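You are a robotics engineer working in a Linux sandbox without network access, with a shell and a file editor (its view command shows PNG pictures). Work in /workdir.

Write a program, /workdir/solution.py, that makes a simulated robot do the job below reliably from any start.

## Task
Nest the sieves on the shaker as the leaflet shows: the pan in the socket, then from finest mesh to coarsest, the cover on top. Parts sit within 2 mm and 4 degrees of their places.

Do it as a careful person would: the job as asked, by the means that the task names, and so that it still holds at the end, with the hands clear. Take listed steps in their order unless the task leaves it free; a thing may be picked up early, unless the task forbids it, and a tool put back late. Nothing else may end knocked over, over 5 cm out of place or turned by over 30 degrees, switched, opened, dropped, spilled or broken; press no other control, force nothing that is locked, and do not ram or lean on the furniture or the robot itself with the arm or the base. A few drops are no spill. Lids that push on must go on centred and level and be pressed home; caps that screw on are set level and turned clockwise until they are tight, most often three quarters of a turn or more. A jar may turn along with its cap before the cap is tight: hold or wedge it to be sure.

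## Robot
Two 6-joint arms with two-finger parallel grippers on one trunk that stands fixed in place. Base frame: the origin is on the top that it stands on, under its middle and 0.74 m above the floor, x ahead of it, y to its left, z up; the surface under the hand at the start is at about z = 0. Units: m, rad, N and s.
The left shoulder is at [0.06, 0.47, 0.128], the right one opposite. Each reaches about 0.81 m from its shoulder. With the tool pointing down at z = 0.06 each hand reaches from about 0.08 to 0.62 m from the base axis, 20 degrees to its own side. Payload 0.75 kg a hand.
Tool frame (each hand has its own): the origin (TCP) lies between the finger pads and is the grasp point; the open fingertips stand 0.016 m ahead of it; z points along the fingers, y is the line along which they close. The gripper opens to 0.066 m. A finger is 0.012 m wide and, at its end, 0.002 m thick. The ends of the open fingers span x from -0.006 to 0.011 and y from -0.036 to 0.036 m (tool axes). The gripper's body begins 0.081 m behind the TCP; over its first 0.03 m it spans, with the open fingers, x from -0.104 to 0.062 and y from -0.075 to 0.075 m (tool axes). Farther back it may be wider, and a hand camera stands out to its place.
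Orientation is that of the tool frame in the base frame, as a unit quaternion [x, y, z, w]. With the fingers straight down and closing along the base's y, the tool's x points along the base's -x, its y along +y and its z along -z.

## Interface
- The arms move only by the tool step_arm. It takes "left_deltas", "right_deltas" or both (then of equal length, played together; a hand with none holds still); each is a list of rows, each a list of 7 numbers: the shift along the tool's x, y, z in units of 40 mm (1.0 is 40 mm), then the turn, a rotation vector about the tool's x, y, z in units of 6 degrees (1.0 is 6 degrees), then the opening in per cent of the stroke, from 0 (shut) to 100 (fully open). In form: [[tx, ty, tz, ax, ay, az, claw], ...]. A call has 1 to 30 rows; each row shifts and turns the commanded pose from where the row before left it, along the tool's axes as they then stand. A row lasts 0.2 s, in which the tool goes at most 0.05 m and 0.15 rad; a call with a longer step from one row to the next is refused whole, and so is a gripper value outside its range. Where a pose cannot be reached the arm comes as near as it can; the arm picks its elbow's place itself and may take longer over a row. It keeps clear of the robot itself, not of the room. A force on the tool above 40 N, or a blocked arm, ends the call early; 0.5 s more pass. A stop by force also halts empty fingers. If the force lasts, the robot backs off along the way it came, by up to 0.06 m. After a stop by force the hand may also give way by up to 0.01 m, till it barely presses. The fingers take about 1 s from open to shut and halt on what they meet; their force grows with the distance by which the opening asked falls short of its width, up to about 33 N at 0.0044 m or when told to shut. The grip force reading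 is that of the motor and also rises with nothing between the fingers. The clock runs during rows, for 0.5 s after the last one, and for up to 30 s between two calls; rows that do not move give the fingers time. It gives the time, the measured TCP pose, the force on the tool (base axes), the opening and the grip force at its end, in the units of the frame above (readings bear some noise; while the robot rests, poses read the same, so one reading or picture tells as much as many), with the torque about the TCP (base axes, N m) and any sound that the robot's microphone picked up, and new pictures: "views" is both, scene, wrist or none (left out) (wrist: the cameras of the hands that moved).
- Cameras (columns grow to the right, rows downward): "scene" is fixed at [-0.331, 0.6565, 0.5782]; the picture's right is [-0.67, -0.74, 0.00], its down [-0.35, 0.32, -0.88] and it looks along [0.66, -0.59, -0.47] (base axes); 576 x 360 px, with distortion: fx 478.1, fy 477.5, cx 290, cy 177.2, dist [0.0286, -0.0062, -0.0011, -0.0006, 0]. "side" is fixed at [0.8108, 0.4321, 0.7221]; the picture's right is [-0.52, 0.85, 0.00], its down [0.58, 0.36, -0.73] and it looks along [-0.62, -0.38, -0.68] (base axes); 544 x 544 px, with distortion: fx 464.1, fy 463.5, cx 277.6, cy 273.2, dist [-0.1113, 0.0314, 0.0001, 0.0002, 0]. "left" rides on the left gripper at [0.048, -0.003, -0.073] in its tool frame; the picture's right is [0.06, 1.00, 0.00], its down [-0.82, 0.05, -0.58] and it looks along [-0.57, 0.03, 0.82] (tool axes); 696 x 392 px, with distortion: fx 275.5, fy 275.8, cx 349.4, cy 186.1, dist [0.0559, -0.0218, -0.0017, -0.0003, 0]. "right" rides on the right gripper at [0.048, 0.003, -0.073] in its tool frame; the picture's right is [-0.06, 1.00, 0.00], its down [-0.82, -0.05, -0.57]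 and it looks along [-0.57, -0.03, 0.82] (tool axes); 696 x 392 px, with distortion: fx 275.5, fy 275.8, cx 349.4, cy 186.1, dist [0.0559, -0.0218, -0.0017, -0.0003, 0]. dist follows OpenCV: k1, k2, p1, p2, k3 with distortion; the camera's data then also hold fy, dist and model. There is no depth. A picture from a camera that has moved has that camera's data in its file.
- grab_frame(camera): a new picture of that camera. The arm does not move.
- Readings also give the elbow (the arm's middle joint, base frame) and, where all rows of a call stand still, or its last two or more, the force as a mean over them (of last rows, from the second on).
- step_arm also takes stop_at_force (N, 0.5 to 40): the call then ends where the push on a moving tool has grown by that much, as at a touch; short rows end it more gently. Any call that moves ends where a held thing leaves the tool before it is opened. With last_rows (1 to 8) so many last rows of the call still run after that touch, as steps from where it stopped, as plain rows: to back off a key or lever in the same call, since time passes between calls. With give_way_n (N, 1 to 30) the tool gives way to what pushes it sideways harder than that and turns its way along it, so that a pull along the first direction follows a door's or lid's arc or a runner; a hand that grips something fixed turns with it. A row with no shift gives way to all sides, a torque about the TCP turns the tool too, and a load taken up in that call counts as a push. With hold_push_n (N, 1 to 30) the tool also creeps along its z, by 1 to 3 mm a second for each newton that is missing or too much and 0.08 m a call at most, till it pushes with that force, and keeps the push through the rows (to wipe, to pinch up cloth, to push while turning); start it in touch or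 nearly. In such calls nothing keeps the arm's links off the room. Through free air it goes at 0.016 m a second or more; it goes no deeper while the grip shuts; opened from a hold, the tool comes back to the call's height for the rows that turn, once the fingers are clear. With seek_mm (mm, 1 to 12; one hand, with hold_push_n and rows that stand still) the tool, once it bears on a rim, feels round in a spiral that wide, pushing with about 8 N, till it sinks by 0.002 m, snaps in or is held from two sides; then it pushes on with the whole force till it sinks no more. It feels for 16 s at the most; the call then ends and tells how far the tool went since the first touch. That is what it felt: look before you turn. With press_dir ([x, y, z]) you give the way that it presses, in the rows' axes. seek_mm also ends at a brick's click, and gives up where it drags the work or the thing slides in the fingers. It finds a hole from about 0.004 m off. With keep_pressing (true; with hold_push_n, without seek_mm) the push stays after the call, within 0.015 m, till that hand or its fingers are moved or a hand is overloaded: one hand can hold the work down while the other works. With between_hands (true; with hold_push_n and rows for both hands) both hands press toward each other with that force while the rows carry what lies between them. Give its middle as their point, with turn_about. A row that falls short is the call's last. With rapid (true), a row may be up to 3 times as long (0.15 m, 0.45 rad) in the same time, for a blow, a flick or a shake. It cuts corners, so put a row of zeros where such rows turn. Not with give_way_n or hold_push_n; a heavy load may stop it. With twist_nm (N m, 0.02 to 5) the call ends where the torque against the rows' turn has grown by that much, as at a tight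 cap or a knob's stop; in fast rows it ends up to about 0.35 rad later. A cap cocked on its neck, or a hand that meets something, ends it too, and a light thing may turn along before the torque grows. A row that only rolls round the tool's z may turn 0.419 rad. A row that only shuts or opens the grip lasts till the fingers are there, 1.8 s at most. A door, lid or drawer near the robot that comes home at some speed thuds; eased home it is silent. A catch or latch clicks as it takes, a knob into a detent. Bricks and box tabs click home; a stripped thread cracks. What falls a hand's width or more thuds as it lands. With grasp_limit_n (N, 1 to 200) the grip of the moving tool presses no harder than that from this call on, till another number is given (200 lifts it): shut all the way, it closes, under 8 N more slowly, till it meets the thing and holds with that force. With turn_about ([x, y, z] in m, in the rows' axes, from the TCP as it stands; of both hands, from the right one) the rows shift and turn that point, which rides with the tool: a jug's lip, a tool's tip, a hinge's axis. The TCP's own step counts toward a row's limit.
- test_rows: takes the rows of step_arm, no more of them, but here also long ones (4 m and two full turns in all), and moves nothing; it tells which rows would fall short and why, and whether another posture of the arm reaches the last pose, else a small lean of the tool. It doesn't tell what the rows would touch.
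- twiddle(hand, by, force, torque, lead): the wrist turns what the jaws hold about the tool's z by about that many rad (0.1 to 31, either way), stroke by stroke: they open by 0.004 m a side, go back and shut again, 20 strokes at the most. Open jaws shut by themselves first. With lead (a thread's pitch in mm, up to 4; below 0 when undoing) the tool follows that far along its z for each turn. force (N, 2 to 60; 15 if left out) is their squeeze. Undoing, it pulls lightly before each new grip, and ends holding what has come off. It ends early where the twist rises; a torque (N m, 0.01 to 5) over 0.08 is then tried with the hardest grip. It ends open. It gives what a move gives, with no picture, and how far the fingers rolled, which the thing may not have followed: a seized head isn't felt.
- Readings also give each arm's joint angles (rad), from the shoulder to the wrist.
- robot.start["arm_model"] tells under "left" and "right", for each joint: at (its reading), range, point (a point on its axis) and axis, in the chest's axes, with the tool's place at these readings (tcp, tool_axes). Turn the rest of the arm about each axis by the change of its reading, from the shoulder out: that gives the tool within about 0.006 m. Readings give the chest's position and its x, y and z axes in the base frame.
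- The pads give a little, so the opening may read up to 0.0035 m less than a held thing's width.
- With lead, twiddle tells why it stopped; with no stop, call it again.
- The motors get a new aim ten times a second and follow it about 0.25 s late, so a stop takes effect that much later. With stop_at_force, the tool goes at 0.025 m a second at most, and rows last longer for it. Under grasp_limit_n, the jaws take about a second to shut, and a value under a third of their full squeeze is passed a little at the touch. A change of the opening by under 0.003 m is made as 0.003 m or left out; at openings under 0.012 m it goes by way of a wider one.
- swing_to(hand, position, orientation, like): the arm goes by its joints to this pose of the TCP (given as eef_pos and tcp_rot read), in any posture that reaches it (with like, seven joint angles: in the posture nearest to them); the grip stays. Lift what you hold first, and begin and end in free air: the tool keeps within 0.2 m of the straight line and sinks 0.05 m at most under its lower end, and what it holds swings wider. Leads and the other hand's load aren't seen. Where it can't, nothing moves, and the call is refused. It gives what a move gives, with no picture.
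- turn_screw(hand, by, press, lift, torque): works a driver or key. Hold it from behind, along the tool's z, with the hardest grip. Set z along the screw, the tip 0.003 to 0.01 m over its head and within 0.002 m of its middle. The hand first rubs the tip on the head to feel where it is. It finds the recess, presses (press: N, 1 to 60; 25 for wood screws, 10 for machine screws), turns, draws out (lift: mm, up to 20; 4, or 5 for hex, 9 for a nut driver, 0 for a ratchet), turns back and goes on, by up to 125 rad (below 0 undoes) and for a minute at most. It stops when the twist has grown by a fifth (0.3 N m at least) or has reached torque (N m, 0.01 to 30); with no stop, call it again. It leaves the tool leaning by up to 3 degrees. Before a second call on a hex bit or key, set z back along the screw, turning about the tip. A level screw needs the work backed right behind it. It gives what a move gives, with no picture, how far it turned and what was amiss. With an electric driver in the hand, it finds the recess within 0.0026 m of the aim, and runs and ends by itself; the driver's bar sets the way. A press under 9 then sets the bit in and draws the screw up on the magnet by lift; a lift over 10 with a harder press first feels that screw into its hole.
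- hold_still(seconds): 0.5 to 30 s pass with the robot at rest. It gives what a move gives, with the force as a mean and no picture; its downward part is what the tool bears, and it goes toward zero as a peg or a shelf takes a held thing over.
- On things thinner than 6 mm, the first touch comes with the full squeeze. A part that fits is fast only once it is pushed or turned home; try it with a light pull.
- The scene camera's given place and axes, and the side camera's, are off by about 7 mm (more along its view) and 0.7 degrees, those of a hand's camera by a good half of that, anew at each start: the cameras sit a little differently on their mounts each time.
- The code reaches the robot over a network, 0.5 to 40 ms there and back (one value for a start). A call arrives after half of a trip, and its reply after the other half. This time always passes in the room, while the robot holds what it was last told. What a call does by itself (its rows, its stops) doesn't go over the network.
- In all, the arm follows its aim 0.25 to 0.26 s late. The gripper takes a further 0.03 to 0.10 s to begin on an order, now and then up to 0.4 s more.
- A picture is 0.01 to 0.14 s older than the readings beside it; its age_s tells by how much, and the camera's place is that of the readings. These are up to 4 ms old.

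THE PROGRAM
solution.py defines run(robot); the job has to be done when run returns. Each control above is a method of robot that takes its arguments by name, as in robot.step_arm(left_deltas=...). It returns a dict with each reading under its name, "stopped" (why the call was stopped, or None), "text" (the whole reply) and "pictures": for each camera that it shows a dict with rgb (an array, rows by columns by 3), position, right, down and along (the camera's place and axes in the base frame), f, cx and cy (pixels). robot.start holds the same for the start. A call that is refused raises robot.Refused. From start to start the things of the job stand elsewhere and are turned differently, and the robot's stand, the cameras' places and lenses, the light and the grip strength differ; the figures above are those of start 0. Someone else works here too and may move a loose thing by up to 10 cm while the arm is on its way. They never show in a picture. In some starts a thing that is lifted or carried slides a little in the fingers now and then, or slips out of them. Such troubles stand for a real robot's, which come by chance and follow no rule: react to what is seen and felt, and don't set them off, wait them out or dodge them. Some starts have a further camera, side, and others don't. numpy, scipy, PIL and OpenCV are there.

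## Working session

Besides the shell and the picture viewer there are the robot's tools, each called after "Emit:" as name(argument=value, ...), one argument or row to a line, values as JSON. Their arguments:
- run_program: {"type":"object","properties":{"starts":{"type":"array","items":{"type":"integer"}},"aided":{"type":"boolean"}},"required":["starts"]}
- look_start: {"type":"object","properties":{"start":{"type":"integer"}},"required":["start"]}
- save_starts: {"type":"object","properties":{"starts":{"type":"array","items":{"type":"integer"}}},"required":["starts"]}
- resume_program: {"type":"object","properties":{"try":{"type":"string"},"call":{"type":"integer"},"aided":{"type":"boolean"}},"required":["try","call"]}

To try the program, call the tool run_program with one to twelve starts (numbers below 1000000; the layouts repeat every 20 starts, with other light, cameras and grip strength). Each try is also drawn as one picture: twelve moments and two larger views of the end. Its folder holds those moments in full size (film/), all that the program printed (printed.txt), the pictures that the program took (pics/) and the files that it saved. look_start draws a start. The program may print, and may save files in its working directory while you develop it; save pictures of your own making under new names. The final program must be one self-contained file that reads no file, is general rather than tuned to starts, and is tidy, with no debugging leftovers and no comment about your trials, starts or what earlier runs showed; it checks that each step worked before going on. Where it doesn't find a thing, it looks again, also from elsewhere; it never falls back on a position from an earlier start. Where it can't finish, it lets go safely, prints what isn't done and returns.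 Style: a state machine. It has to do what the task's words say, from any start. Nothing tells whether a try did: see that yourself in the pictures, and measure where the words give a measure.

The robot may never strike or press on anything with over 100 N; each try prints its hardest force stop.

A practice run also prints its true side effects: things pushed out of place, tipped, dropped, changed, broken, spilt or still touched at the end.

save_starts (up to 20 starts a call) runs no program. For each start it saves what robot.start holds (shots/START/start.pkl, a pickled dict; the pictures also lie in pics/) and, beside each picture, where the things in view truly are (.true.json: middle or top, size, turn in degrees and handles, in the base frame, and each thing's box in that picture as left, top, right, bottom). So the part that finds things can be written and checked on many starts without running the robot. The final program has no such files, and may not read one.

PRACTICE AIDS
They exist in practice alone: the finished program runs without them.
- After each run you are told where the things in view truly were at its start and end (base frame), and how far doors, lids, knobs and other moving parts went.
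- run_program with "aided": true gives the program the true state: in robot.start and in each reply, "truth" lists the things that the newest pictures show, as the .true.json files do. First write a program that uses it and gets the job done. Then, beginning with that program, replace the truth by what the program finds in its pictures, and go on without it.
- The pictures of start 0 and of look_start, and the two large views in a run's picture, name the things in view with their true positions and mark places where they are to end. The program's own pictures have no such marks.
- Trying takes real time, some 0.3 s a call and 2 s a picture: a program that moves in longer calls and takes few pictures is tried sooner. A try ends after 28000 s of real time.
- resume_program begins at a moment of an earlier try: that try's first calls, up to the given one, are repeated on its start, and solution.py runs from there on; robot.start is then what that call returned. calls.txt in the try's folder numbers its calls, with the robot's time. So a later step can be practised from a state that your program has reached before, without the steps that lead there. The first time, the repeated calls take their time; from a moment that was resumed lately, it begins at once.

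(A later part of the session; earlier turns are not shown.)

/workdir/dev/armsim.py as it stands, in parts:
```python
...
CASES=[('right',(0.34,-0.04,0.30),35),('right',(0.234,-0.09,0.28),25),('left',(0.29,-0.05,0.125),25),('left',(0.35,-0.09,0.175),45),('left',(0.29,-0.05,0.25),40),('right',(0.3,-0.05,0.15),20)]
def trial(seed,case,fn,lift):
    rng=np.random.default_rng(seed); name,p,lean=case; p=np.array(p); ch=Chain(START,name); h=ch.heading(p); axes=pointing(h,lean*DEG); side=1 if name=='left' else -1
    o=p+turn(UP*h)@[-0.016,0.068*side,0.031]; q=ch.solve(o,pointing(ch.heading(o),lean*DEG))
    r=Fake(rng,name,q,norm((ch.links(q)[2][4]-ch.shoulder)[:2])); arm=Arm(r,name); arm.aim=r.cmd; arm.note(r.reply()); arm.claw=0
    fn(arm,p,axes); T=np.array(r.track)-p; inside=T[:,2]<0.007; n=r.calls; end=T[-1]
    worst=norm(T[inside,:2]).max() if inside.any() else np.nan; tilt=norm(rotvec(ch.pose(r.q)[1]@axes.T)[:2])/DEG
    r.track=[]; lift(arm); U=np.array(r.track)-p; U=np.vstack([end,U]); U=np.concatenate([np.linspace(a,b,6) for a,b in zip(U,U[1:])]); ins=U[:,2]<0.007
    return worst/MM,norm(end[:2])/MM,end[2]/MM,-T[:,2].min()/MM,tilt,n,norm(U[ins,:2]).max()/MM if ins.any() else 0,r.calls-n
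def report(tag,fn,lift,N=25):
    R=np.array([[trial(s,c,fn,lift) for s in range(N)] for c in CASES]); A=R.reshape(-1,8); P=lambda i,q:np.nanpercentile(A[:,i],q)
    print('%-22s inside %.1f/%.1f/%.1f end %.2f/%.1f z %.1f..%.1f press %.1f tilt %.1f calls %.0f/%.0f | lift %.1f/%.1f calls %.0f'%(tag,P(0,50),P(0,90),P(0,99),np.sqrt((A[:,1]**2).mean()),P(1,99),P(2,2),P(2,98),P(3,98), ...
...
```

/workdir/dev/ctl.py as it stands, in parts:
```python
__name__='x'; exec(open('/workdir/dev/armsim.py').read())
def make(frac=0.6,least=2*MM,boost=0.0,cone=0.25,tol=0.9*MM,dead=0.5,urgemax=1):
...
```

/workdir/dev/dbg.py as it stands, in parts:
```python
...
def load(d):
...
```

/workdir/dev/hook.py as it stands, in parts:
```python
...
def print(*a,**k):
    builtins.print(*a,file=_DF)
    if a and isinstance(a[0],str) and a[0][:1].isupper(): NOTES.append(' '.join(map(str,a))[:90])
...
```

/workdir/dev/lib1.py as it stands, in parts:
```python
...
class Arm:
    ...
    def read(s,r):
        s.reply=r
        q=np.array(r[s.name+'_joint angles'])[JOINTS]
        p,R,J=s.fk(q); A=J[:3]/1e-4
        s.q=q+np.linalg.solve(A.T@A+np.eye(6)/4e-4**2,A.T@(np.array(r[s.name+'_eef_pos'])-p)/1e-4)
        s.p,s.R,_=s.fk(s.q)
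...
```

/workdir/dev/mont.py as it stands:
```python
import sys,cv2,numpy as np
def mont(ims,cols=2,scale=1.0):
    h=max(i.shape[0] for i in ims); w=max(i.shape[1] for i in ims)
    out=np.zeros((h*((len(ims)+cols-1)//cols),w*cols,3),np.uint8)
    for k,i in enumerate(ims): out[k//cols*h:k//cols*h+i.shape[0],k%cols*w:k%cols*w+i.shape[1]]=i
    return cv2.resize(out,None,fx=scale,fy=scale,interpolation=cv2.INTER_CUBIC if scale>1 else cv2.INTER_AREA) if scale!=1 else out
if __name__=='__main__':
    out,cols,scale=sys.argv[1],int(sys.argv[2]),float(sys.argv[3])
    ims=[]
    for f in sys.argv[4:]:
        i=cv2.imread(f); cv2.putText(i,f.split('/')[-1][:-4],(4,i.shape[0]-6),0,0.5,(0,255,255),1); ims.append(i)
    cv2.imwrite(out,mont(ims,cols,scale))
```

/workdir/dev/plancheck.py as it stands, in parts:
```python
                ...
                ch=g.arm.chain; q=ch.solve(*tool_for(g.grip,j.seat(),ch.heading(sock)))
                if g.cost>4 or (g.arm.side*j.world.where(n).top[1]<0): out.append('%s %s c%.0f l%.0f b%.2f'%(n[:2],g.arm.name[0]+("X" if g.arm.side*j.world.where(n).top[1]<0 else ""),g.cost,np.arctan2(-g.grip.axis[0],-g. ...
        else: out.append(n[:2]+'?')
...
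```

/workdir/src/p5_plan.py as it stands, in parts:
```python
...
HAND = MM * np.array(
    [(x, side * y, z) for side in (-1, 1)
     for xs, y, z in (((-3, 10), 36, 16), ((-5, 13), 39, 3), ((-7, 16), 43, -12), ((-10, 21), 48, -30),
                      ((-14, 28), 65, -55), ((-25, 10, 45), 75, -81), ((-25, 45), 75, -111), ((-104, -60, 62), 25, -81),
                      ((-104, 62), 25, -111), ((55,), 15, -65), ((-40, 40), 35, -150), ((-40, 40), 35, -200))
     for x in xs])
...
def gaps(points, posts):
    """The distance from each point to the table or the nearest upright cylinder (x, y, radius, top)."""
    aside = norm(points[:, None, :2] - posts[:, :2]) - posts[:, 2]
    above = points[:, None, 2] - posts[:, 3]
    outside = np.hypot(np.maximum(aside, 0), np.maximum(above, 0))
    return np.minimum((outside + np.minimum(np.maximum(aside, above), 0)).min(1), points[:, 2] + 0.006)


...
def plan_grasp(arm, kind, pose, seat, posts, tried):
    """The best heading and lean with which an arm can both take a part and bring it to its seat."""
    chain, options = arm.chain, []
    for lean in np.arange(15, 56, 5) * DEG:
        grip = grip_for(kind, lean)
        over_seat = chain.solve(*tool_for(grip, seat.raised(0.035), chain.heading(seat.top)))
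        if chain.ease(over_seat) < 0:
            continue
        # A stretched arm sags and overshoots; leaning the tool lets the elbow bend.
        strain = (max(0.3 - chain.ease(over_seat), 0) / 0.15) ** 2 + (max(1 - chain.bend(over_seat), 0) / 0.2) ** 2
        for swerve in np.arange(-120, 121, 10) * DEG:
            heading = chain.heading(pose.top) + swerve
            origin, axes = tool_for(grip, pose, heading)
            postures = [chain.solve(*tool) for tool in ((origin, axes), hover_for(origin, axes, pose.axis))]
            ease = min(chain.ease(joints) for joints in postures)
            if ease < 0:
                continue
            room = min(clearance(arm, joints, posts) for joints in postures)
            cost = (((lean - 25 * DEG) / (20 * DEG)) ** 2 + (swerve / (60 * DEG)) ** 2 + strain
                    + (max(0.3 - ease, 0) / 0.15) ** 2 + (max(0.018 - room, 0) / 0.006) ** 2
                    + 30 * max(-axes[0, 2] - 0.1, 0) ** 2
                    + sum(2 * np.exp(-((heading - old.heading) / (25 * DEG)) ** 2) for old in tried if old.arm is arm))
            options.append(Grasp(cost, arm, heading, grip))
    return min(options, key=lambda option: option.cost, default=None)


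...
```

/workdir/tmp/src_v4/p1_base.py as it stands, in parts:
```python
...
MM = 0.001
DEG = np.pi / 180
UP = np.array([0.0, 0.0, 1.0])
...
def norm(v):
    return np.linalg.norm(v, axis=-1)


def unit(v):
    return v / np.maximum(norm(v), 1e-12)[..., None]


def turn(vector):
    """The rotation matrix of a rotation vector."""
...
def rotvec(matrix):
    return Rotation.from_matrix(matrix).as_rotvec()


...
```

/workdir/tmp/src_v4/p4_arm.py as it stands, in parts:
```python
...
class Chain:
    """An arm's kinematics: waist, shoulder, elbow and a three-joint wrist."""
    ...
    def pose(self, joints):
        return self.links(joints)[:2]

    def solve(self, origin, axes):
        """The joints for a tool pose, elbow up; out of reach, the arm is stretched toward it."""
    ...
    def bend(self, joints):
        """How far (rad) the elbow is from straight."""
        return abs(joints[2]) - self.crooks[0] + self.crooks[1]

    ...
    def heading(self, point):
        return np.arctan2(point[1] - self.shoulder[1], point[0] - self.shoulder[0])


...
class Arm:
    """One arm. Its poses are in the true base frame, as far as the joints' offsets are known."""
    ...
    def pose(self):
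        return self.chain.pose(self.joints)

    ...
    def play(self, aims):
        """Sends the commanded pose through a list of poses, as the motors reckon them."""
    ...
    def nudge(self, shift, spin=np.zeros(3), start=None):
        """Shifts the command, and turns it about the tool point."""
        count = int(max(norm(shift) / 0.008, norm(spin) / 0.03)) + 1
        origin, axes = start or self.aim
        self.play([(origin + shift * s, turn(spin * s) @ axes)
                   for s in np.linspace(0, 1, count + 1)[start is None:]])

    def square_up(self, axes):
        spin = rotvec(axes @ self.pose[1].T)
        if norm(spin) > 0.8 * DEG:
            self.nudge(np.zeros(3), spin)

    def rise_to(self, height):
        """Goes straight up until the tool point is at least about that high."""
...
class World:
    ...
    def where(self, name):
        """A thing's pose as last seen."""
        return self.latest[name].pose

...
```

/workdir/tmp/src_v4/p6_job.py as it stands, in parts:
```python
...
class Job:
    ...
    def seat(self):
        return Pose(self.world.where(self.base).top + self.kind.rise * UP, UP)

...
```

```bash
cd /workdir && python3 - <<'EOF'
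def sub(f,a,b):
    s=open(f).read(); assert s.count(a)==1,(f,a,s.count(a)); open(f,'w').write(s.replace(a,b))
P='src/p5_plan.py'
sub(P,'''    chain, options = arm.chain, []
    for lean in np.arange(15, 56, 5) * DEG:''','''    chain, options = arm.chain, []
    past_nest = arm.side * (pose.top - seat.top)[1] < -0.06
    for lean in np.arange(15, 56, 5) * DEG:''')
sub(P,'''(swerve / (60 * DEG)) ** 2 + strain
''','''(swerve / (60 * DEG)) ** 2 + strain + 15 * past_nest
''')
EOF
sed -i 's/if g.cost>4 or/if g.cost>2.5 or/' dev/plancheck.py; python3 dev/plancheck.py
```

```text
0 [289 -52] ['-45/44', '45/85'] or l c3 l35 b1.06
1 [301 -48] ['-45/56', '45/85'] 
2 [286 -77] ['-50/46', '45/85'] 
3 [ 293 -103] ['-50/44', '45/85'] co l c3 l55 b1.00
4 [350 -90] ['-45/85', '45/85'] co l c4 l55 b0.92
5 [350 -90] ['-45/85', '45/85'] co l c4 l55 b0.92
6 [242 -41] ['-50/34', '45/75'] 
7 [300 -40] ['-45/60', '45/85'] 
8 [296 -52] ['-45/50', '45/85'] 
9 [284 -28] ['-45/56', '45/85'] 
10 [345 -92] ['-45/84', '45/85'] co l c4 l55 b0.93
11 [340 -39] ['-45/85', '45/85'] 
12 [286 -41] ['-45/48', '45/85'] 
13 [279 -44] ['-45/41', '45/85'] 
14 [350 -90] ['-45/85', '45/85'] or l c4 l45 b0.93 | co l c4 l55 b0.92
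15 [335 -55] ['-45/83', '45/85'] 
16 [236 -50] ['-55/40', '45/78'] gr l c3 l25 b1.09
17 [280 -82] ['-50/39', '45/85'] 
18 [246 -21] ['-45/35', '45/64'] 
19 [234 -90] ['-65/49', '45/85'] pa r c3 l30 b1.90
```

```bash
cd /workdir && cat > dev/coll.py <<'EOF'
exec(open('/workdir/dev/dbg.py').read())
S=pickle.load(open('/workdir/shots/0/start.pkl','rb'))
class A: pass
for run in sys.argv[1:]:
    L=pickle.load(open(run+'/log.pkl','rb')); T={}
    for t in L['truth']: T.update({k:v for k,v in t.items() if k=='shaker'})
    c=T['shaker']['centre']; out=[]; level=0
    for i,m in enumerate(L['moves']):
        a=A(); a.chain=Chain(L['start'],m['arm'])
        if m['state']=='release' and L['moves'][i-1]['state']!='release': level=min(level+1,8)
        posts=np.array([[c[0],c[1],0.03,0.079+0.024*level]])
        if level>=7 and m['n']>4 and m['state'] in('choose','reach','carry','set_down','search'):
            def link(q):
                origin, axes, points, _ = a.chain.links(q)
                links = np.vstack([np.linspace(points[2], points[4], 12), np.linspace(points[4], origin - 0.13 * axes[:, 2], 4)])
                g=gaps(links,posts); return g.min(),g.argmin()
            Q=np.linspace(m['r0'],m['read'],20)+m['off']; r=[link(q) for q in Q]; k=np.argmin([x[0] for x in r])
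            h=min(gaps(a.chain.pose(q)[0]+HAND@a.chain.pose(q)[1].T,posts).min() for q in Q)
            if r[k][0]<0.085: out.append('%s/%s L%d n%d link %.0f@%d.%d end %.0f'%(m['state'][:3],m['arm'][0],level,m['n'],r[k][0]/MM,r[k][1],k,r[-1][0]/MM))
    print(run[-2:],' | '.join(out[:8]))
EOF
python3 dev/coll.py runs/015_start{16,20,31,37,39,25,26,30,35,22}
```

```text
16 cho/r L8 n36 link 39@15.15 end 81 | rea/r L8 n8 link 77@8.11 end 79 | car/r L8 n32 link 54@15.7 end 192 | set/r L8 n33 link 55@15.12 end 82 | set/r L8 n5 link 83@8.19 end 83 | cho/r L8 n17 link 73@7.19 end 73 | rea/r L8 n9 link 74@7.0 end 80 | car/r L8 n32 link 57@15.7 end 192
20 cho/r L8 n24 link 40@15.15 end 128 | rea/r L8 n9 link 73@9.19 end 73 | cho/r L8 n9 link 74@8.0 end 117 | car/r L8 n31 link 67@15.8 end 190
31 cho/r L8 n25 link 48@15.15 end 132 | car/r L8 n35 link 57@15.8 end 184
37 cho/r L8 n35 link 51@15.15 end 83 | sea/r L8 n37 link 54@15.4 end 299 | cho/r L8 n31 link 53@7.19 end 53 | rea/r L8 n7 link 32@7.16 end 33 | cho/r L8 n6 link 36@7.0 end 47 | rea/r L8 n10 link 46@7.0 end 78 | cho/r L8 n10 link 40@7.19 end 40 | rea/r L8 n7 link 13@7.19 end 13
39 cho/r L8 n31 link 64@15.15 end 88 | rea/r L8 n12 link 71@9.19 end 71 | car/r L8 n32 link 43@15.7 end 177
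25 cho/r L8 n22 link 56@15.15 end 129 | car/r L8 n31 link 48@15.7 end 189
26 cho/r L8 n35 link 32@15.15 end 53 | rea/r L8 n7 link 51@8.3 end 62 | car/r L8 n32 link 48@15.7 end 173
30 cho/r L8 n24 link 57@15.15 end 104 | car/r L8 n33 link 56@15.8 end 189
35 cho/r L8 n25 link 49@15.15 end 131 | car/r L8 n32 link 54@15.8 end 188
22 
```

```bash
cd /workdir && sed -i 's/for lean in np.arange(15, 56, 5) \* DEG:/for lean in np.arange(15, 51, 5) * DEG:/' src/p5_plan.py && python3 dev/plancheck.py | grep ' c[0-9]'; grep -n -A40 '^> carry cover' runs/015_start22/debug.txt | cut -c1-170 | head -44
```

```text
0 [289 -52] ['-45/44', '45/85'] or l c3 l35 b1.06
3 [ 293 -103] ['-50/44', '45/85'] co l c4 l50 b0.87
4 [350 -90] ['-45/85', '45/85'] co l c6 l50 b0.78
5 [350 -90] ['-45/85', '45/85'] co l c6 l50 b0.78
10 [345 -92] ['-45/84', '45/85'] co l c6 l50 b0.79
14 [350 -90] ['-45/85', '45/85'] or l c4 l45 b0.93 | co l c6 l50 b0.79
16 [236 -50] ['-55/40', '45/78'] gr l c3 l25 b1.09
19 [234 -90] ['-65/49', '45/85'] pa r c3 l30 b1.90
820:> carry cover left try 1
821-     travel 1 to [346.2 -33.4 324.2] short [-0.2  2.2 -9.6]
822-     nudge [ 0.   0.  10.6]  got [ 0.5 -0.8 15.2] lag [  0.  -7. -11.   1.  -5.  -1.] 
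823-   fit#111 pic117 COVER m0.80 s0.77 d [ 0.  0. -0.] tilt [ 0.2 -0.8] tool [14.4 -0.1 16.4]
824-   fit#112 pic117 SIEVE m0.81 s0.47 d [-0.5 -0.9  0.3] tilt [ 0.  -0.1] tool [ 36.8 -71.   49. ]
825-> align cover left try 1
826-     nudge [  9.8 -69.9   0. ] [-0.8 -0.2 -6.9] got [  9.8 -70.7  -0.9] lag [ -2.  -7. -13.   8.  -1.  -6.] 
827-     nudge [-0.1  0.7 -6. ]  got [ 1.5 -1.  -5. ] lag [ -3. -14.  -1.   2.  -4.  -5.] 
828-     nudge [-1.6  1.7 -6. ]  got [  0.3   1.3 -13.3] lag [ -4. -25.  -2.   1.  -5.  -4.] 
829-     nudge [-2.   0.4 -1.2]  got [-0.2 -0.  -4.5] lag [ -4. -34.   2.   1.  -5.  -3.] 
830-     nudge [-1.7  0.4  0. ]  got [-0.7  1.5 -5.3] lag [ -3. -40.  -2.   2.  -4.  -5.] 
831-     nudge [-1.  -1.1  0. ]  got [-0.  -0.1 -1.3] lag [ -1. -45.   2.   1.  -5.  -2.] 
832-     nudge [-1. -1.  0.]  got [-1.1  0.3 -1.4] lag [  3. -46.  -1.  -4.  -5.   4.] 
833-     nudge [ 0.1 -1.3  0. ]  got [-0.1 -0.8  0. ] lag [  3. -44.  -3.  -0.  -3.   0.] 
834-   fit#113 pic118 COVER m0.80 s0.77 d [-0.  0.  0.] tilt [ 0.7 -1.4] tool [14.4 -0.1 16.3]
835-   fit#114 pic118 SIEVE m0.77 s0.10 d [ 0.1  0.1 -0. ] tilt [0. 0.] tool [19.7 -0.4 21.9]
836-   truth cover ([287, -76, 282], 1) on ([287, -77, 256], 0)
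837-> lower cover left try 1
838-     nudge [ 1.3 -0.9  0. ]  got [ 0.1 -0.8 -0.2] lag [  3. -40. -10.  -1.  -1.   1.] err [-1.3  0.1  4.5]
839-     nudge [ 1.2 -0.1  0. ]  got [-0.1 -0.6  1.3] lag [  3. -35. -14.  -4.  -1.   5.] err [-1.3 -0.5  5.8]
840-     nudge [1.3 0.5 0. ]  got [0.7 0.  1.7] lag [  2. -30. -17.  -1.   2.   0.] err [-0.5 -0.5  7.5]
841-     nudge [ 0.5  0.5 -3. ]  got [0.2 0.  0.2] lag [  1. -31.  -5.  -0.  -8.   0.] err [-0.3 -0.5  7.8]
842-     nudge [ 0.7  1.  -3. ]  got [ 0.8 -0.   0.5] lag [ -1. -28.  -2.   0.  -5.  -2.] err [ 0.7 -0.5  8.3]
843-     nudge [-0.5  0.5 -3. ]  got [ 0.5  0.1 -3.7] lag [ -3. -33.   3.   4.  -7.  -5.] err [ 1.1 -0.4  4.6]
844-     nudge [-1.1  0.5 -1.9]  got [-0.5  0.4 -4.4] lag [ -3. -36.  -0.   3.  -3.  -6.] err [ 0.6 -0.   0.2]
845-     nudge [-0.5 -0.   0. ]  got [0. 0. 0.] lag [ -3. -37.   3.   3.  -3.  -6.] err [ 0.6 -0.   0.2]
846-     nudge [-0.9 -0.   0. ]  got [-0.8  0.   0.1] lag [ -2. -37.   2.  -1.  -1.  -3.] err [-0.1 -0.   0.3]
847-   fit#115 pic119 COVER m0.81 s0.77 d [ 0. -0. -0.] tilt [ 0.4 -0.6] tool [14.4 -0.1 16.3]
848-   truth cover ([287, -78, 278], 0) on ([287, -78, 256], 0)
849-   final err [-0.1  0.   0.5]
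850-> release cover left try 1
851-     nudge [ 0.   0.  26.5]  got [-3.6  0.3 31. ] lag [ -1. -18. -15.  -1.  -2.  -5.] 
852-     nudge [-18.9  -0.   21.4]  got [-12.4   1.2  10.9] lag [  0. -42.  -8.   2.  -0.  -3.] 
853-   fit#116 pic120 COVER m0.74 s0.85 d [-0.4 -0.3  0.1] tilt [ 0.2 -0.1] tool [34.6 -2.3 56.6]
854-   truth cover ([287, -77, 278], 0) on ([287, -78, 256], 0)
855-> gauge cover left try 1
856-     travel 2 to [205.9  20.5 232.2] short [-1.2 -1.4 -0.1]
857-   side pic121 left off -0.33 m0.74
858-     travel 1 to [250.  379.9 250. ] short [ 1.  -3.3 -3.2]
859-     travel 1 to [ 197.8 -171.   232.2] short [ 1.5 -1.2  1.2]
860-   side pic122 right off 0.19 m0.65
```

```bash
cd /workdir && cat > dev/ctl2.py <<'EOF'
__name__='x'; exec(open('/workdir/dev/armsim.py').read())
from scipy.optimize import lsq_linear
CASES[:]=[('right',(0.34,-0.04,0.26),30),('right',(0.234,-0.09,0.26),20),('left',(0.29,-0.05,0.125),25),('left',(0.35,-0.09,0.175),45),('left',(0.29,-0.05,0.283),45),('left',(0.35,-0.09,0.283),50),('right',(0.3,-0.05,0.15),20)]
def make(frac=0.6,cone=0.25,tiltw=1.0,dead=0.5,urgemax=3,grow=0.0,inc=0.006,gain=1.0,minstep=1.2):
    def turn_joints(self,dq): self.play([self.chain.pose(self.chain.solve(*self.aim)+dq)])
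    def take_up(self,sign):
        start=self.read; 
        for _ in range(14):
            stuck=(sign*(self.read-start)<0.002)*np.array([0,1,1,0,0,0])
            if not stuck.any(): break
            turn_joints(self,sign*inc*stuck)
    def steer(self,goal,axes,axis,slack,pace,give=0.02,steps=30):
        pressed,urge=0,1; sign=np.sign(axis[2]); low=np.where([0,1,1,0,0,0],0,-np.inf)
        for i in range(steps):
            here,now,points,hinges=self.chain.links(self.joints)
            drop=(here-goal)@axis; aside=goal-here+drop*axis; s=slack*(1+grow*i)
            if drop<0.7*MM and norm(aside)<s: return True
            centred=norm(aside)<1.5*s+cone*drop
            step=np.clip(frac*drop,minstep*MM,pace) if centred and drop>=0.7*MM else 0.0
            st=min(urge*gain*norm(aside),max(norm(aside),1.2*MM)) if norm(aside)>dead*slack else 0.0
            J=np.vstack([np.cross(hinges,here-points).T/MM,hinges.T/(tiltw*DEG)*0.2])
            want=np.r_[(st*unit(aside)-step*axis)/MM,0.2*TG*rotvec(axes@now.T)/(tiltw*DEG)]
            dq=sign*lsq_linear(J*sign,want,(low,np.inf),'bvls').x
            turn_joints(self,dq)
            moved=self.pose[0]-here
            urge=min(urge+1,urgemax) if moved@unit(aside)<0.3*norm(aside) and norm(aside)>slack else 1.0
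        return False
    return take_up,steer
TG=0.3
def seq(take_up,steer,high=0.04,mid=0.016):
    def fn(arm,p,axes):
        arm.rise_to(p[2]+high); arm.nudge((p-arm.pose[0])*[1,1,0],rotvec(axes@arm.pose[1].T)); arm.square_up(axes)
        take_up(arm,1)
        steer(arm,p+mid*UP,axes,UP,1.2*MM,6*MM)
        if steer(arm,p+0.009*UP,axes,UP,0.8*MM,3*MM): steer(arm,p+1.2*MM*UP,axes,UP,0.45*MM,3*MM,6*MM,14)
    def lift(arm):
        p,axes=arm.pose; take_up(arm,-1); steer(arm,p+0.01*UP,axes,-UP,1*MM,2*MM,steps=20); arm.rise_to(arm.pose[0][2]+0.03)
    return fn,lift
if len(sys.argv)<2:
  report('current',current,rise,15)
  for TG,kw in [(0.3,dict()),(0,dict()),(0.1,dict()),(0.1,dict(grow=0.1)),(0.1,dict(grow=0.1,urgemax=1)),(0.1,dict(grow=0.1,gain=0.7)),(0.1,dict(grow=0.1,cone=0.12))]:
    report(str(TG)+str(kw)[-18:],*seq(*make(**kw)),15)
EOF
time python3 dev/ctl2.py
```

```text
current                inside 0.8/42.1/70.9 end 0.48/1.6 z -3.6..2.3 press 3.6 tilt 3.0 calls 16/25 | lift 2.3/5.5 calls 1 worst by case [ 1.1  1.4  1.5 70.5 42.5 70.   0.6]
0.3{}                  inside 0.7/41.7/70.8 end 0.35/0.8 z -2.2..2.1 press 2.3 tilt 8.5 calls 21/27 | lift 1.5/3.0 calls 11 worst by case [ 1.   0.8  1.8 70.5 42.7 70.   1. ]
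0{}                    inside 0.6/41.8/70.8 end 0.37/0.8 z -2.6..2.1 press 3.3 tilt 8.6 calls 22/27 | lift 1.5/2.9 calls 11 worst by case [ 0.9  0.8  1.6 70.5 42.8 70.   1. ]
0.1{}                  inside 0.6/41.7/70.8 end 0.39/1.0 z -1.9..2.0 press 1.9 tilt 8.5 calls 21/29 | lift 1.6/3.2 calls 11 worst by case [ 0.9  1.   1.2 70.5 42.6 70.   1. ]
0.1{'grow': 0.1}       inside 0.6/41.7/70.8 end 0.41/1.1 z -0.7..2.1 press 0.7 tilt 8.5 calls 20/23 | lift 1.6/3.2 calls 11 worst by case [ 1.   1.   1.2 70.5 42.6 70.   1. ]
0.10.1, 'urgemax': 1}  inside 0.5/41.7/70.8 end 0.41/1.1 z -0.8..2.1 press 0.8 tilt 8.6 calls 20/24 | lift 1.6/3.0 calls 11 worst by case [ 1.   0.7  1.2 70.5 42.6 70.   1. ]
0.1 0.1, 'gain': 0.7}  inside 0.6/41.6/70.8 end 0.41/1.1 z -0.9..2.1 press 0.9 tilt 8.4 calls 21/25 | lift 1.6/3.2 calls 11 worst by case [ 0.9  0.8  1.2 70.5 42.6 70.   1.1]
0.10.1, 'cone': 0.12}  inside 0.6/41.7/70.8 end 0.42/1.1 z -0.7..2.0 press 0.7 tilt 8.5 calls 20/23 | lift 1.6/3.1 calls 11 worst by case [ 1.   1.   1.2 70.5 42.6 70.   1. ]
real	0m30.962s
user	0m29.411s
sys	0m1.420s
```

```bash
cd /workdir && cat > tmp/t.py <<'EOF'
import sys; sys.argv.append('x')
exec(open('/workdir/dev/ctl2.py').read())
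pl=Arm.play
def play(s,a):
    pl(s,a); print((turn(UP*s.chain.heading(P)).T@(s.pose[0]-P))/MM,'lag',((s.chain.solve(*s.aim)-s.read)*1000).round(),'bend %.2f'%s.chain.bend(s.read))
Arm.play=play
P=np.array(CASES[5][1])
print(trial(1,CASES[5],*seq(*make(grow=0.1))))
EOF
python3 tmp/t.py | head -24
```

```text
[-1.59  4.43 28.9 ] lag [  4.  11. -20.   2.  -1.   4.] bend 0.64
[ 3.85  3.19 23.7 ] lag [  3. -15.   7.   0.  -7.   7.] bend 0.67
[ 3.49  3.15 21.  ] lag [ 3. -8.  4.  0. -4.  6.] bend 0.68
[ 3.49  3.15 21.  ] lag [ 3. -1.  2.  1. -2.  0.] bend 0.68
[ 3.49  2.93 21.  ] lag [ 2.  3.  7.  5. -7. -0.] bend 0.68
[ 3.48  2.7  21.  ] lag [ 2. 10.  5.  3. -5.  0.] bend 0.68
[ 4.51  2.73 17.1 ] lag [ 2. 11.  4.  2. -4.  4.] bend 0.68
[ 3.14 -2.52 15.7 ] lag [-1. 10.  4.  3. -0.  2.] bend 0.68
[ 1.64 -0.61 15.7 ] lag [-3. 10.  1.  5.  5.  0.] bend 0.68
[ 0.28  0.66 15.8 ] lag [-2. 10.  3.  8.  3. -1.] bend 0.68
[-0.15  2.23 11.6 ] lag [ 3. 10. -2.  2.  5.  1.] bend 0.69
[-0.14 -0.36 11.2 ] lag [ 2. 10. -2.  4.  3. -1.] bend 0.69
[-0.42 -0.9   9.9 ] lag [ 2. 10. -1.  0.  0.  2.] bend 0.69
[ 0.19  0.48 10.  ] lag [ 3. 10.  0.  3.  1.  1.] bend 0.69
[-0.05 -0.64  9.5 ] lag [ 2. 10.  3. -0. -1.  5.] bend 0.69
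[-0.26  0.48  6.4 ] lag [ 4. 10.  4. -2. -3.  3.] bend 0.69
[ 0.08 -0.82  3.4 ] lag [ 2.  9.  5. -1. -4.  2.] bend 0.70
[0.06 0.65 3.3 ] lag [ 3. 10.  6.  1. -4.  0.] bend 0.70
[-0.32 -0.51  1.3 ] lag [ 2. 11.  3.  3. -3. -1.] bend 0.71
[ 0.71 -0.48  2.4 ] lag [ 2.  5. -3.  3.  4. -2.] bend 0.71
[ 0.71 -0.48  2.4 ] lag [ 2. -2. -7.  4.  2. -1.] bend 0.71
[ 0.71 -0.48  2.4 ] lag [ 2. -8. -7.  4.  2. -1.] bend 0.71
[-0.1  -0.51  1.5 ] lag [  3. -14.  -6.   1.  -4.   2.] bend 0.71
[-0.1  -0.73  1.5 ] lag [  3. -21.  -5.   2.  -6.   0.] bend 0.71
```

```bash
cd /workdir && cat > tmp/t.py <<'EOF'
import sys; sys.argv.append('x')
exec(open('/workdir/dev/ctl2.py').read())
bad=[s for s in range(15) if trial(s,CASES[5],*seq(*make(grow=0.1)))[0]>5]; print(bad)
pl=Arm.play
def play(s,a):
    pl(s,a); print((turn(UP*s.chain.heading(P)).T@(s.pose[0]-P))/MM,'aim',(turn(UP*s.chain.heading(P)).T@(s.aim[0]-P))/MM,'lag',((s.chain.solve(*s.aim)-s.read)*1000).round(),'bend %.2f'%s.chain.bend(s.read))
Arm.play=play
P=np.array(CASES[5][1])
print(trial(bad[0],CASES[5],*seq(*make(grow=0.1))))
EOF
python3 tmp/t.py | head -9
```

```text
[2, 7, 9, 14]
[-17.82  67.68  65.4 ] aim [-15.98  67.79  71.6 ] lag [ -2.   4. -18.   9.  -5.   3.] bend 0.54
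[ 0.09  2.89 65.2 ] aim [ 1.84  0.11 71.6 ] lag [  1.   1. -11.  11. -12.  -2.] bend 0.42
[ 1.34  2.91 62.5 ] aim [ 3.16  0.   65.23] lag [ 2.  4. -9. 10. -7. -1.] bend 0.43
[ 1.16 -0.04 56.  ] aim [ 1.82 -3.03 59.22] lag [  2.   2. -11.   9.  -0.   1.] bend 0.44
[-0.32 -0.73 53.  ] aim [ 0.68 -3.11 53.24] lag [ 1.  3. -5. 10. -2.  2.] bend 0.45
[-0.55 -0.73 45.4 ] aim [ 0.99 -2.48 47.24] lag [-0.  3. -6. 11. -6. -1.] bend 0.46
[ 0.26 -0.69 38.5 ] aim [ 1.54 -1.85 41.23] lag [ -2.   3. -10.  14.  -2.  -1.] bend 0.48
[-0.24 -1.   36.1 ] aim [ 1.31 -1.26 35.24] lag [-3.  2.  2. 13. -9. -1.] bend 0.49
```

```bash
cd /workdir && sed -i 's/inside=T\[:,2\]<0.007;/inside=(T[:,2]<0.007)\&(norm(T[:,:2])<0.058);/' dev/armsim.py && python3 - <<'EOF'
s=open('/workdir/dev/ctl2.py').read()
s=s[:s.index('if len(sys.argv)<2')]+'''if len(sys.argv)<2:
  report('current',current,rise,30)
  for TG,high,kw in [(0.1,0.04,dict(grow=0.1,urgemax=1)),(0.1,0.03,dict(grow=0.1,urgemax=1)),(0.1,0.03,dict(grow=0.1,urgemax=2)),(0.1,0.03,dict(grow=0.07,urgemax=1,gain=0.8,dead=0)),(0.3,0.03,dict(grow=0.1,urgemax=1,dead=0)),(0.1,0.03,dict(grow=0.1,urgemax=1,cone=0.1,dead=0))]:
    report(str(TG)+str(kw)[-18:],*seq(*make(**kw),high),30)
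'''
open('/workdir/dev/ctl2.py','w').write(s)
EOF
time python3 dev/ctl2.py
```

```text
current                inside 0.7/1.4/2.1 end 0.44/1.5 z -5.2..2.3 press 5.2 tilt 3.0 calls 16/26 | lift 2.4/5.1 calls 1 worst by case [1.1 1.2 1.3 1.6 1.2 2.  0.8]
0.10.1, 'urgemax': 1}  inside 0.6/1.2/1.6 end 0.40/1.0 z -1.3..2.1 press 1.3 tilt 8.3 calls 20/24 | lift 1.6/3.2 calls 11 worst by case [1.  0.9 1.2 1.5 1.1 1.1 1. ]
0.10.1, 'urgemax': 1}  inside 0.6/1.2/1.6 end 0.40/0.9 z -0.9..2.2 press 1.5 tilt 5.8 calls 18/23 | lift 1.5/3.0 calls 11 worst by case [1.  0.8 1.1 1.5 1.2 1.5 1. ]
0.10.1, 'urgemax': 2}  inside 0.6/1.2/1.6 end 0.39/0.8 z -0.6..2.1 press 0.7 tilt 5.8 calls 18/23 | lift 1.5/3.0 calls 11 worst by case [0.9 0.8 1.  1.5 1.2 1.5 1. ]
0.1': 0.8, 'dead': 0}  inside 0.6/1.1/1.7 end 0.39/0.9 z -0.7..2.2 press 0.8 tilt 5.9 calls 18/24 | lift 1.4/3.1 calls 11 worst by case [1.  0.8 1.2 1.3 1.1 1.3 0.8]
0.3ax': 1, 'dead': 0}  inside 0.6/1.2/1.6 end 0.40/0.9 z -0.7..2.3 press 0.7 tilt 5.8 calls 18/24 | lift 1.6/3.0 calls 11 worst by case [1.1 0.8 1.2 1.4 1.1 1.2 0.9]
0.1': 0.1, 'dead': 0}  inside 0.6/1.2/1.8 end 0.41/1.0 z -0.6..2.2 press 0.6 tilt 5.9 calls 18/23 | lift 1.6/2.8 calls 11 worst by case [1.1 0.8 1.1 1.4 1.3 1.6 0.9]
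real	0m51.463s
user	0m48.893s
sys	0m2.362s
```

```bash
cd /workdir && cat > dev/ctl2.py <<'EOF'
__name__='x'; exec(open('/workdir/dev/armsim.py').read())
from scipy.optimize import lsq_linear
CASES[:]=[('right',(0.34,-0.04,0.26),30),('right',(0.234,-0.09,0.26),20),('left',(0.29,-0.05,0.125),25),('left',(0.35,-0.09,0.175),45),('left',(0.29,-0.05,0.283),45),('left',(0.35,-0.09,0.283),50),('right',(0.3,-0.05,0.15),20)]
HEAVY=np.array([0,1,1,0,0,0])
def make(frac=0.6,cone=0.25,dead=0.0,urgemax=1,grow=0.07,inc=0.006,gain=0.8,minstep=1.2,TG=0.1,bias=0,tw=0.2):
    def turn_joints(self,dq): self.play([self.chain.pose(self.chain.solve(*self.aim)+dq)])
    def take_up(self,way):
        start=self.read; o,R=self.pose
        self.sense=np.sign(self.chain.solve(o+0.01*way,R)-self.joints-bias*way[2]*HEAVY)
        for _ in range(16):
            stuck=(self.sense*(self.read-start)<0.002)*HEAVY
            if not stuck.any(): break
            turn_joints(self,self.sense*inc*stuck)
    def steer(self,goal,axes,axis,slack,pace,give=0.02,steps=30):
        pressed,urge=0,1; sign=np.where(HEAVY,self.sense,1); low=np.where(HEAVY,0,-np.inf)
        for i in range(steps):
            here,now,points,hinges=self.chain.links(self.joints)
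            drop=(here-goal)@axis; aside=goal-here+drop*axis; s=slack*(1+grow*i)
            if drop<0.7*MM and norm(aside)<s: return True
            centred=norm(aside)<1.5*s+cone*drop
            step=np.clip(frac*drop,minstep*MM,pace) if centred and drop>=0.7*MM else 0.0
            st=min(urge*gain*norm(aside),max(norm(aside),1.2*MM)) if norm(aside)>dead*slack else 0.0
            J=np.vstack([np.cross(hinges,here-points).T/MM,hinges.T/DEG*tw])
            want=np.r_[(st*unit(aside)-step*axis)/MM,tw*TG*rotvec(axes@now.T)/DEG]
            dq=sign*lsq_linear(J*sign,want,(low,np.inf),'bvls').x
            turn_joints(self,dq)
            moved=self.pose[0]-here
            urge=min(urge+1,urgemax) if moved@unit(aside)<0.3*norm(aside) and norm(aside)>slack else 1.0
        return False
    return take_up,steer
def seq(take_up,steer,high=0.03,mid=0.016):
    def fn(arm,p,axes):
        arm.rise_to(p[2]+high); arm.nudge((p-arm.pose[0])*[1,1,0],rotvec(axes@arm.pose[1].T)); arm.square_up(axes)
        take_up(arm,-UP)
        steer(arm,p+mid*UP,axes,UP,1.2*MM,6*MM)
        if steer(arm,p+0.009*UP,axes,UP,0.8*MM,3*MM): steer(arm,p+1.2*MM*UP,axes,UP,0.45*MM,3*MM,6*MM,14)
    def lift(arm):
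        p,axes=arm.pose; take_up(arm,UP); steer(arm,p+0.01*UP,axes,-UP,1*MM,2*MM,steps=20); arm.rise_to(arm.pose[0][2]+0.03)
    return fn,lift
if len(sys.argv)<2:
  for kw in [dict(),dict(TG=0.3),dict(bias=0.003),dict(bias=0.003,TG=0.3),dict(bias=0.003,TG=0.3,inc=0.004),dict(bias=0.003,TG=0.3,gain=1),dict(bias=0.003,TG=0.3,urgemax=2)]:
    report(str(kw)[-18:],*seq(*make(**kw)),30)
EOF
time python3 dev/ctl2.py
```

```text
{}                     inside 0.6/1.2/1.7 end 0.37/0.8 z -0.4..2.2 press 0.4 tilt 1.0 calls 21/27 | lift 2.0/3.3 calls 12 worst by case [1.2 0.8 1.2 1.3 1.1 1.4 0.8]
{'TG': 0.3}            inside 0.7/1.3/1.6 end 0.40/0.9 z -0.3..2.2 press 0.5 tilt 0.7 calls 20/27 | lift 2.0/3.3 calls 13 worst by case [1.  1.  1.  1.5 1.3 1.4 0.9]
{'bias': 0.003}        inside 0.6/1.2/1.7 end 0.37/0.8 z -0.4..2.2 press 0.4 tilt 1.0 calls 21/27 | lift 1.7/3.2 calls 12 worst by case [1.2 0.8 1.2 1.3 1.1 1.4 0.8]
 0.003, 'TG': 0.3}     inside 0.7/1.3/1.6 end 0.40/0.9 z -0.3..2.2 press 0.5 tilt 0.7 calls 20/27 | lift 1.8/3.2 calls 12 worst by case [1.  1.  1.  1.5 1.3 1.4 0.9]
0.3, 'inc': 0.004}     inside 0.6/1.2/1.5 end 0.36/0.8 z -0.4..2.1 press 0.4 tilt 0.5 calls 23/30 | lift 1.8/3.0 calls 15 worst by case [1.1 1.  1.3 1.2 1.4 1.3 0.9]
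': 0.3, 'gain': 1}     inside 0.6/1.2/1.6 end 0.39/0.9 z -0.2..2.2 press 0.4 tilt 0.7 calls 20/27 | lift 1.8/3.4 calls 12 worst by case [1.1 0.9 1.2 1.4 1.1 1.2 1. ]
0.3, 'urgemax': 2}     inside 0.7/1.2/1.9 end 0.40/0.9 z -0.3..2.1 press 0.3 tilt 0.8 calls 20/28 | lift 1.7/3.2 calls 12 worst by case [1.2 1.2 1.1 1.5 1.3 1.4 0.9]
real	1m3.772s
user	1m0.456s
sys	0m2.468s
```

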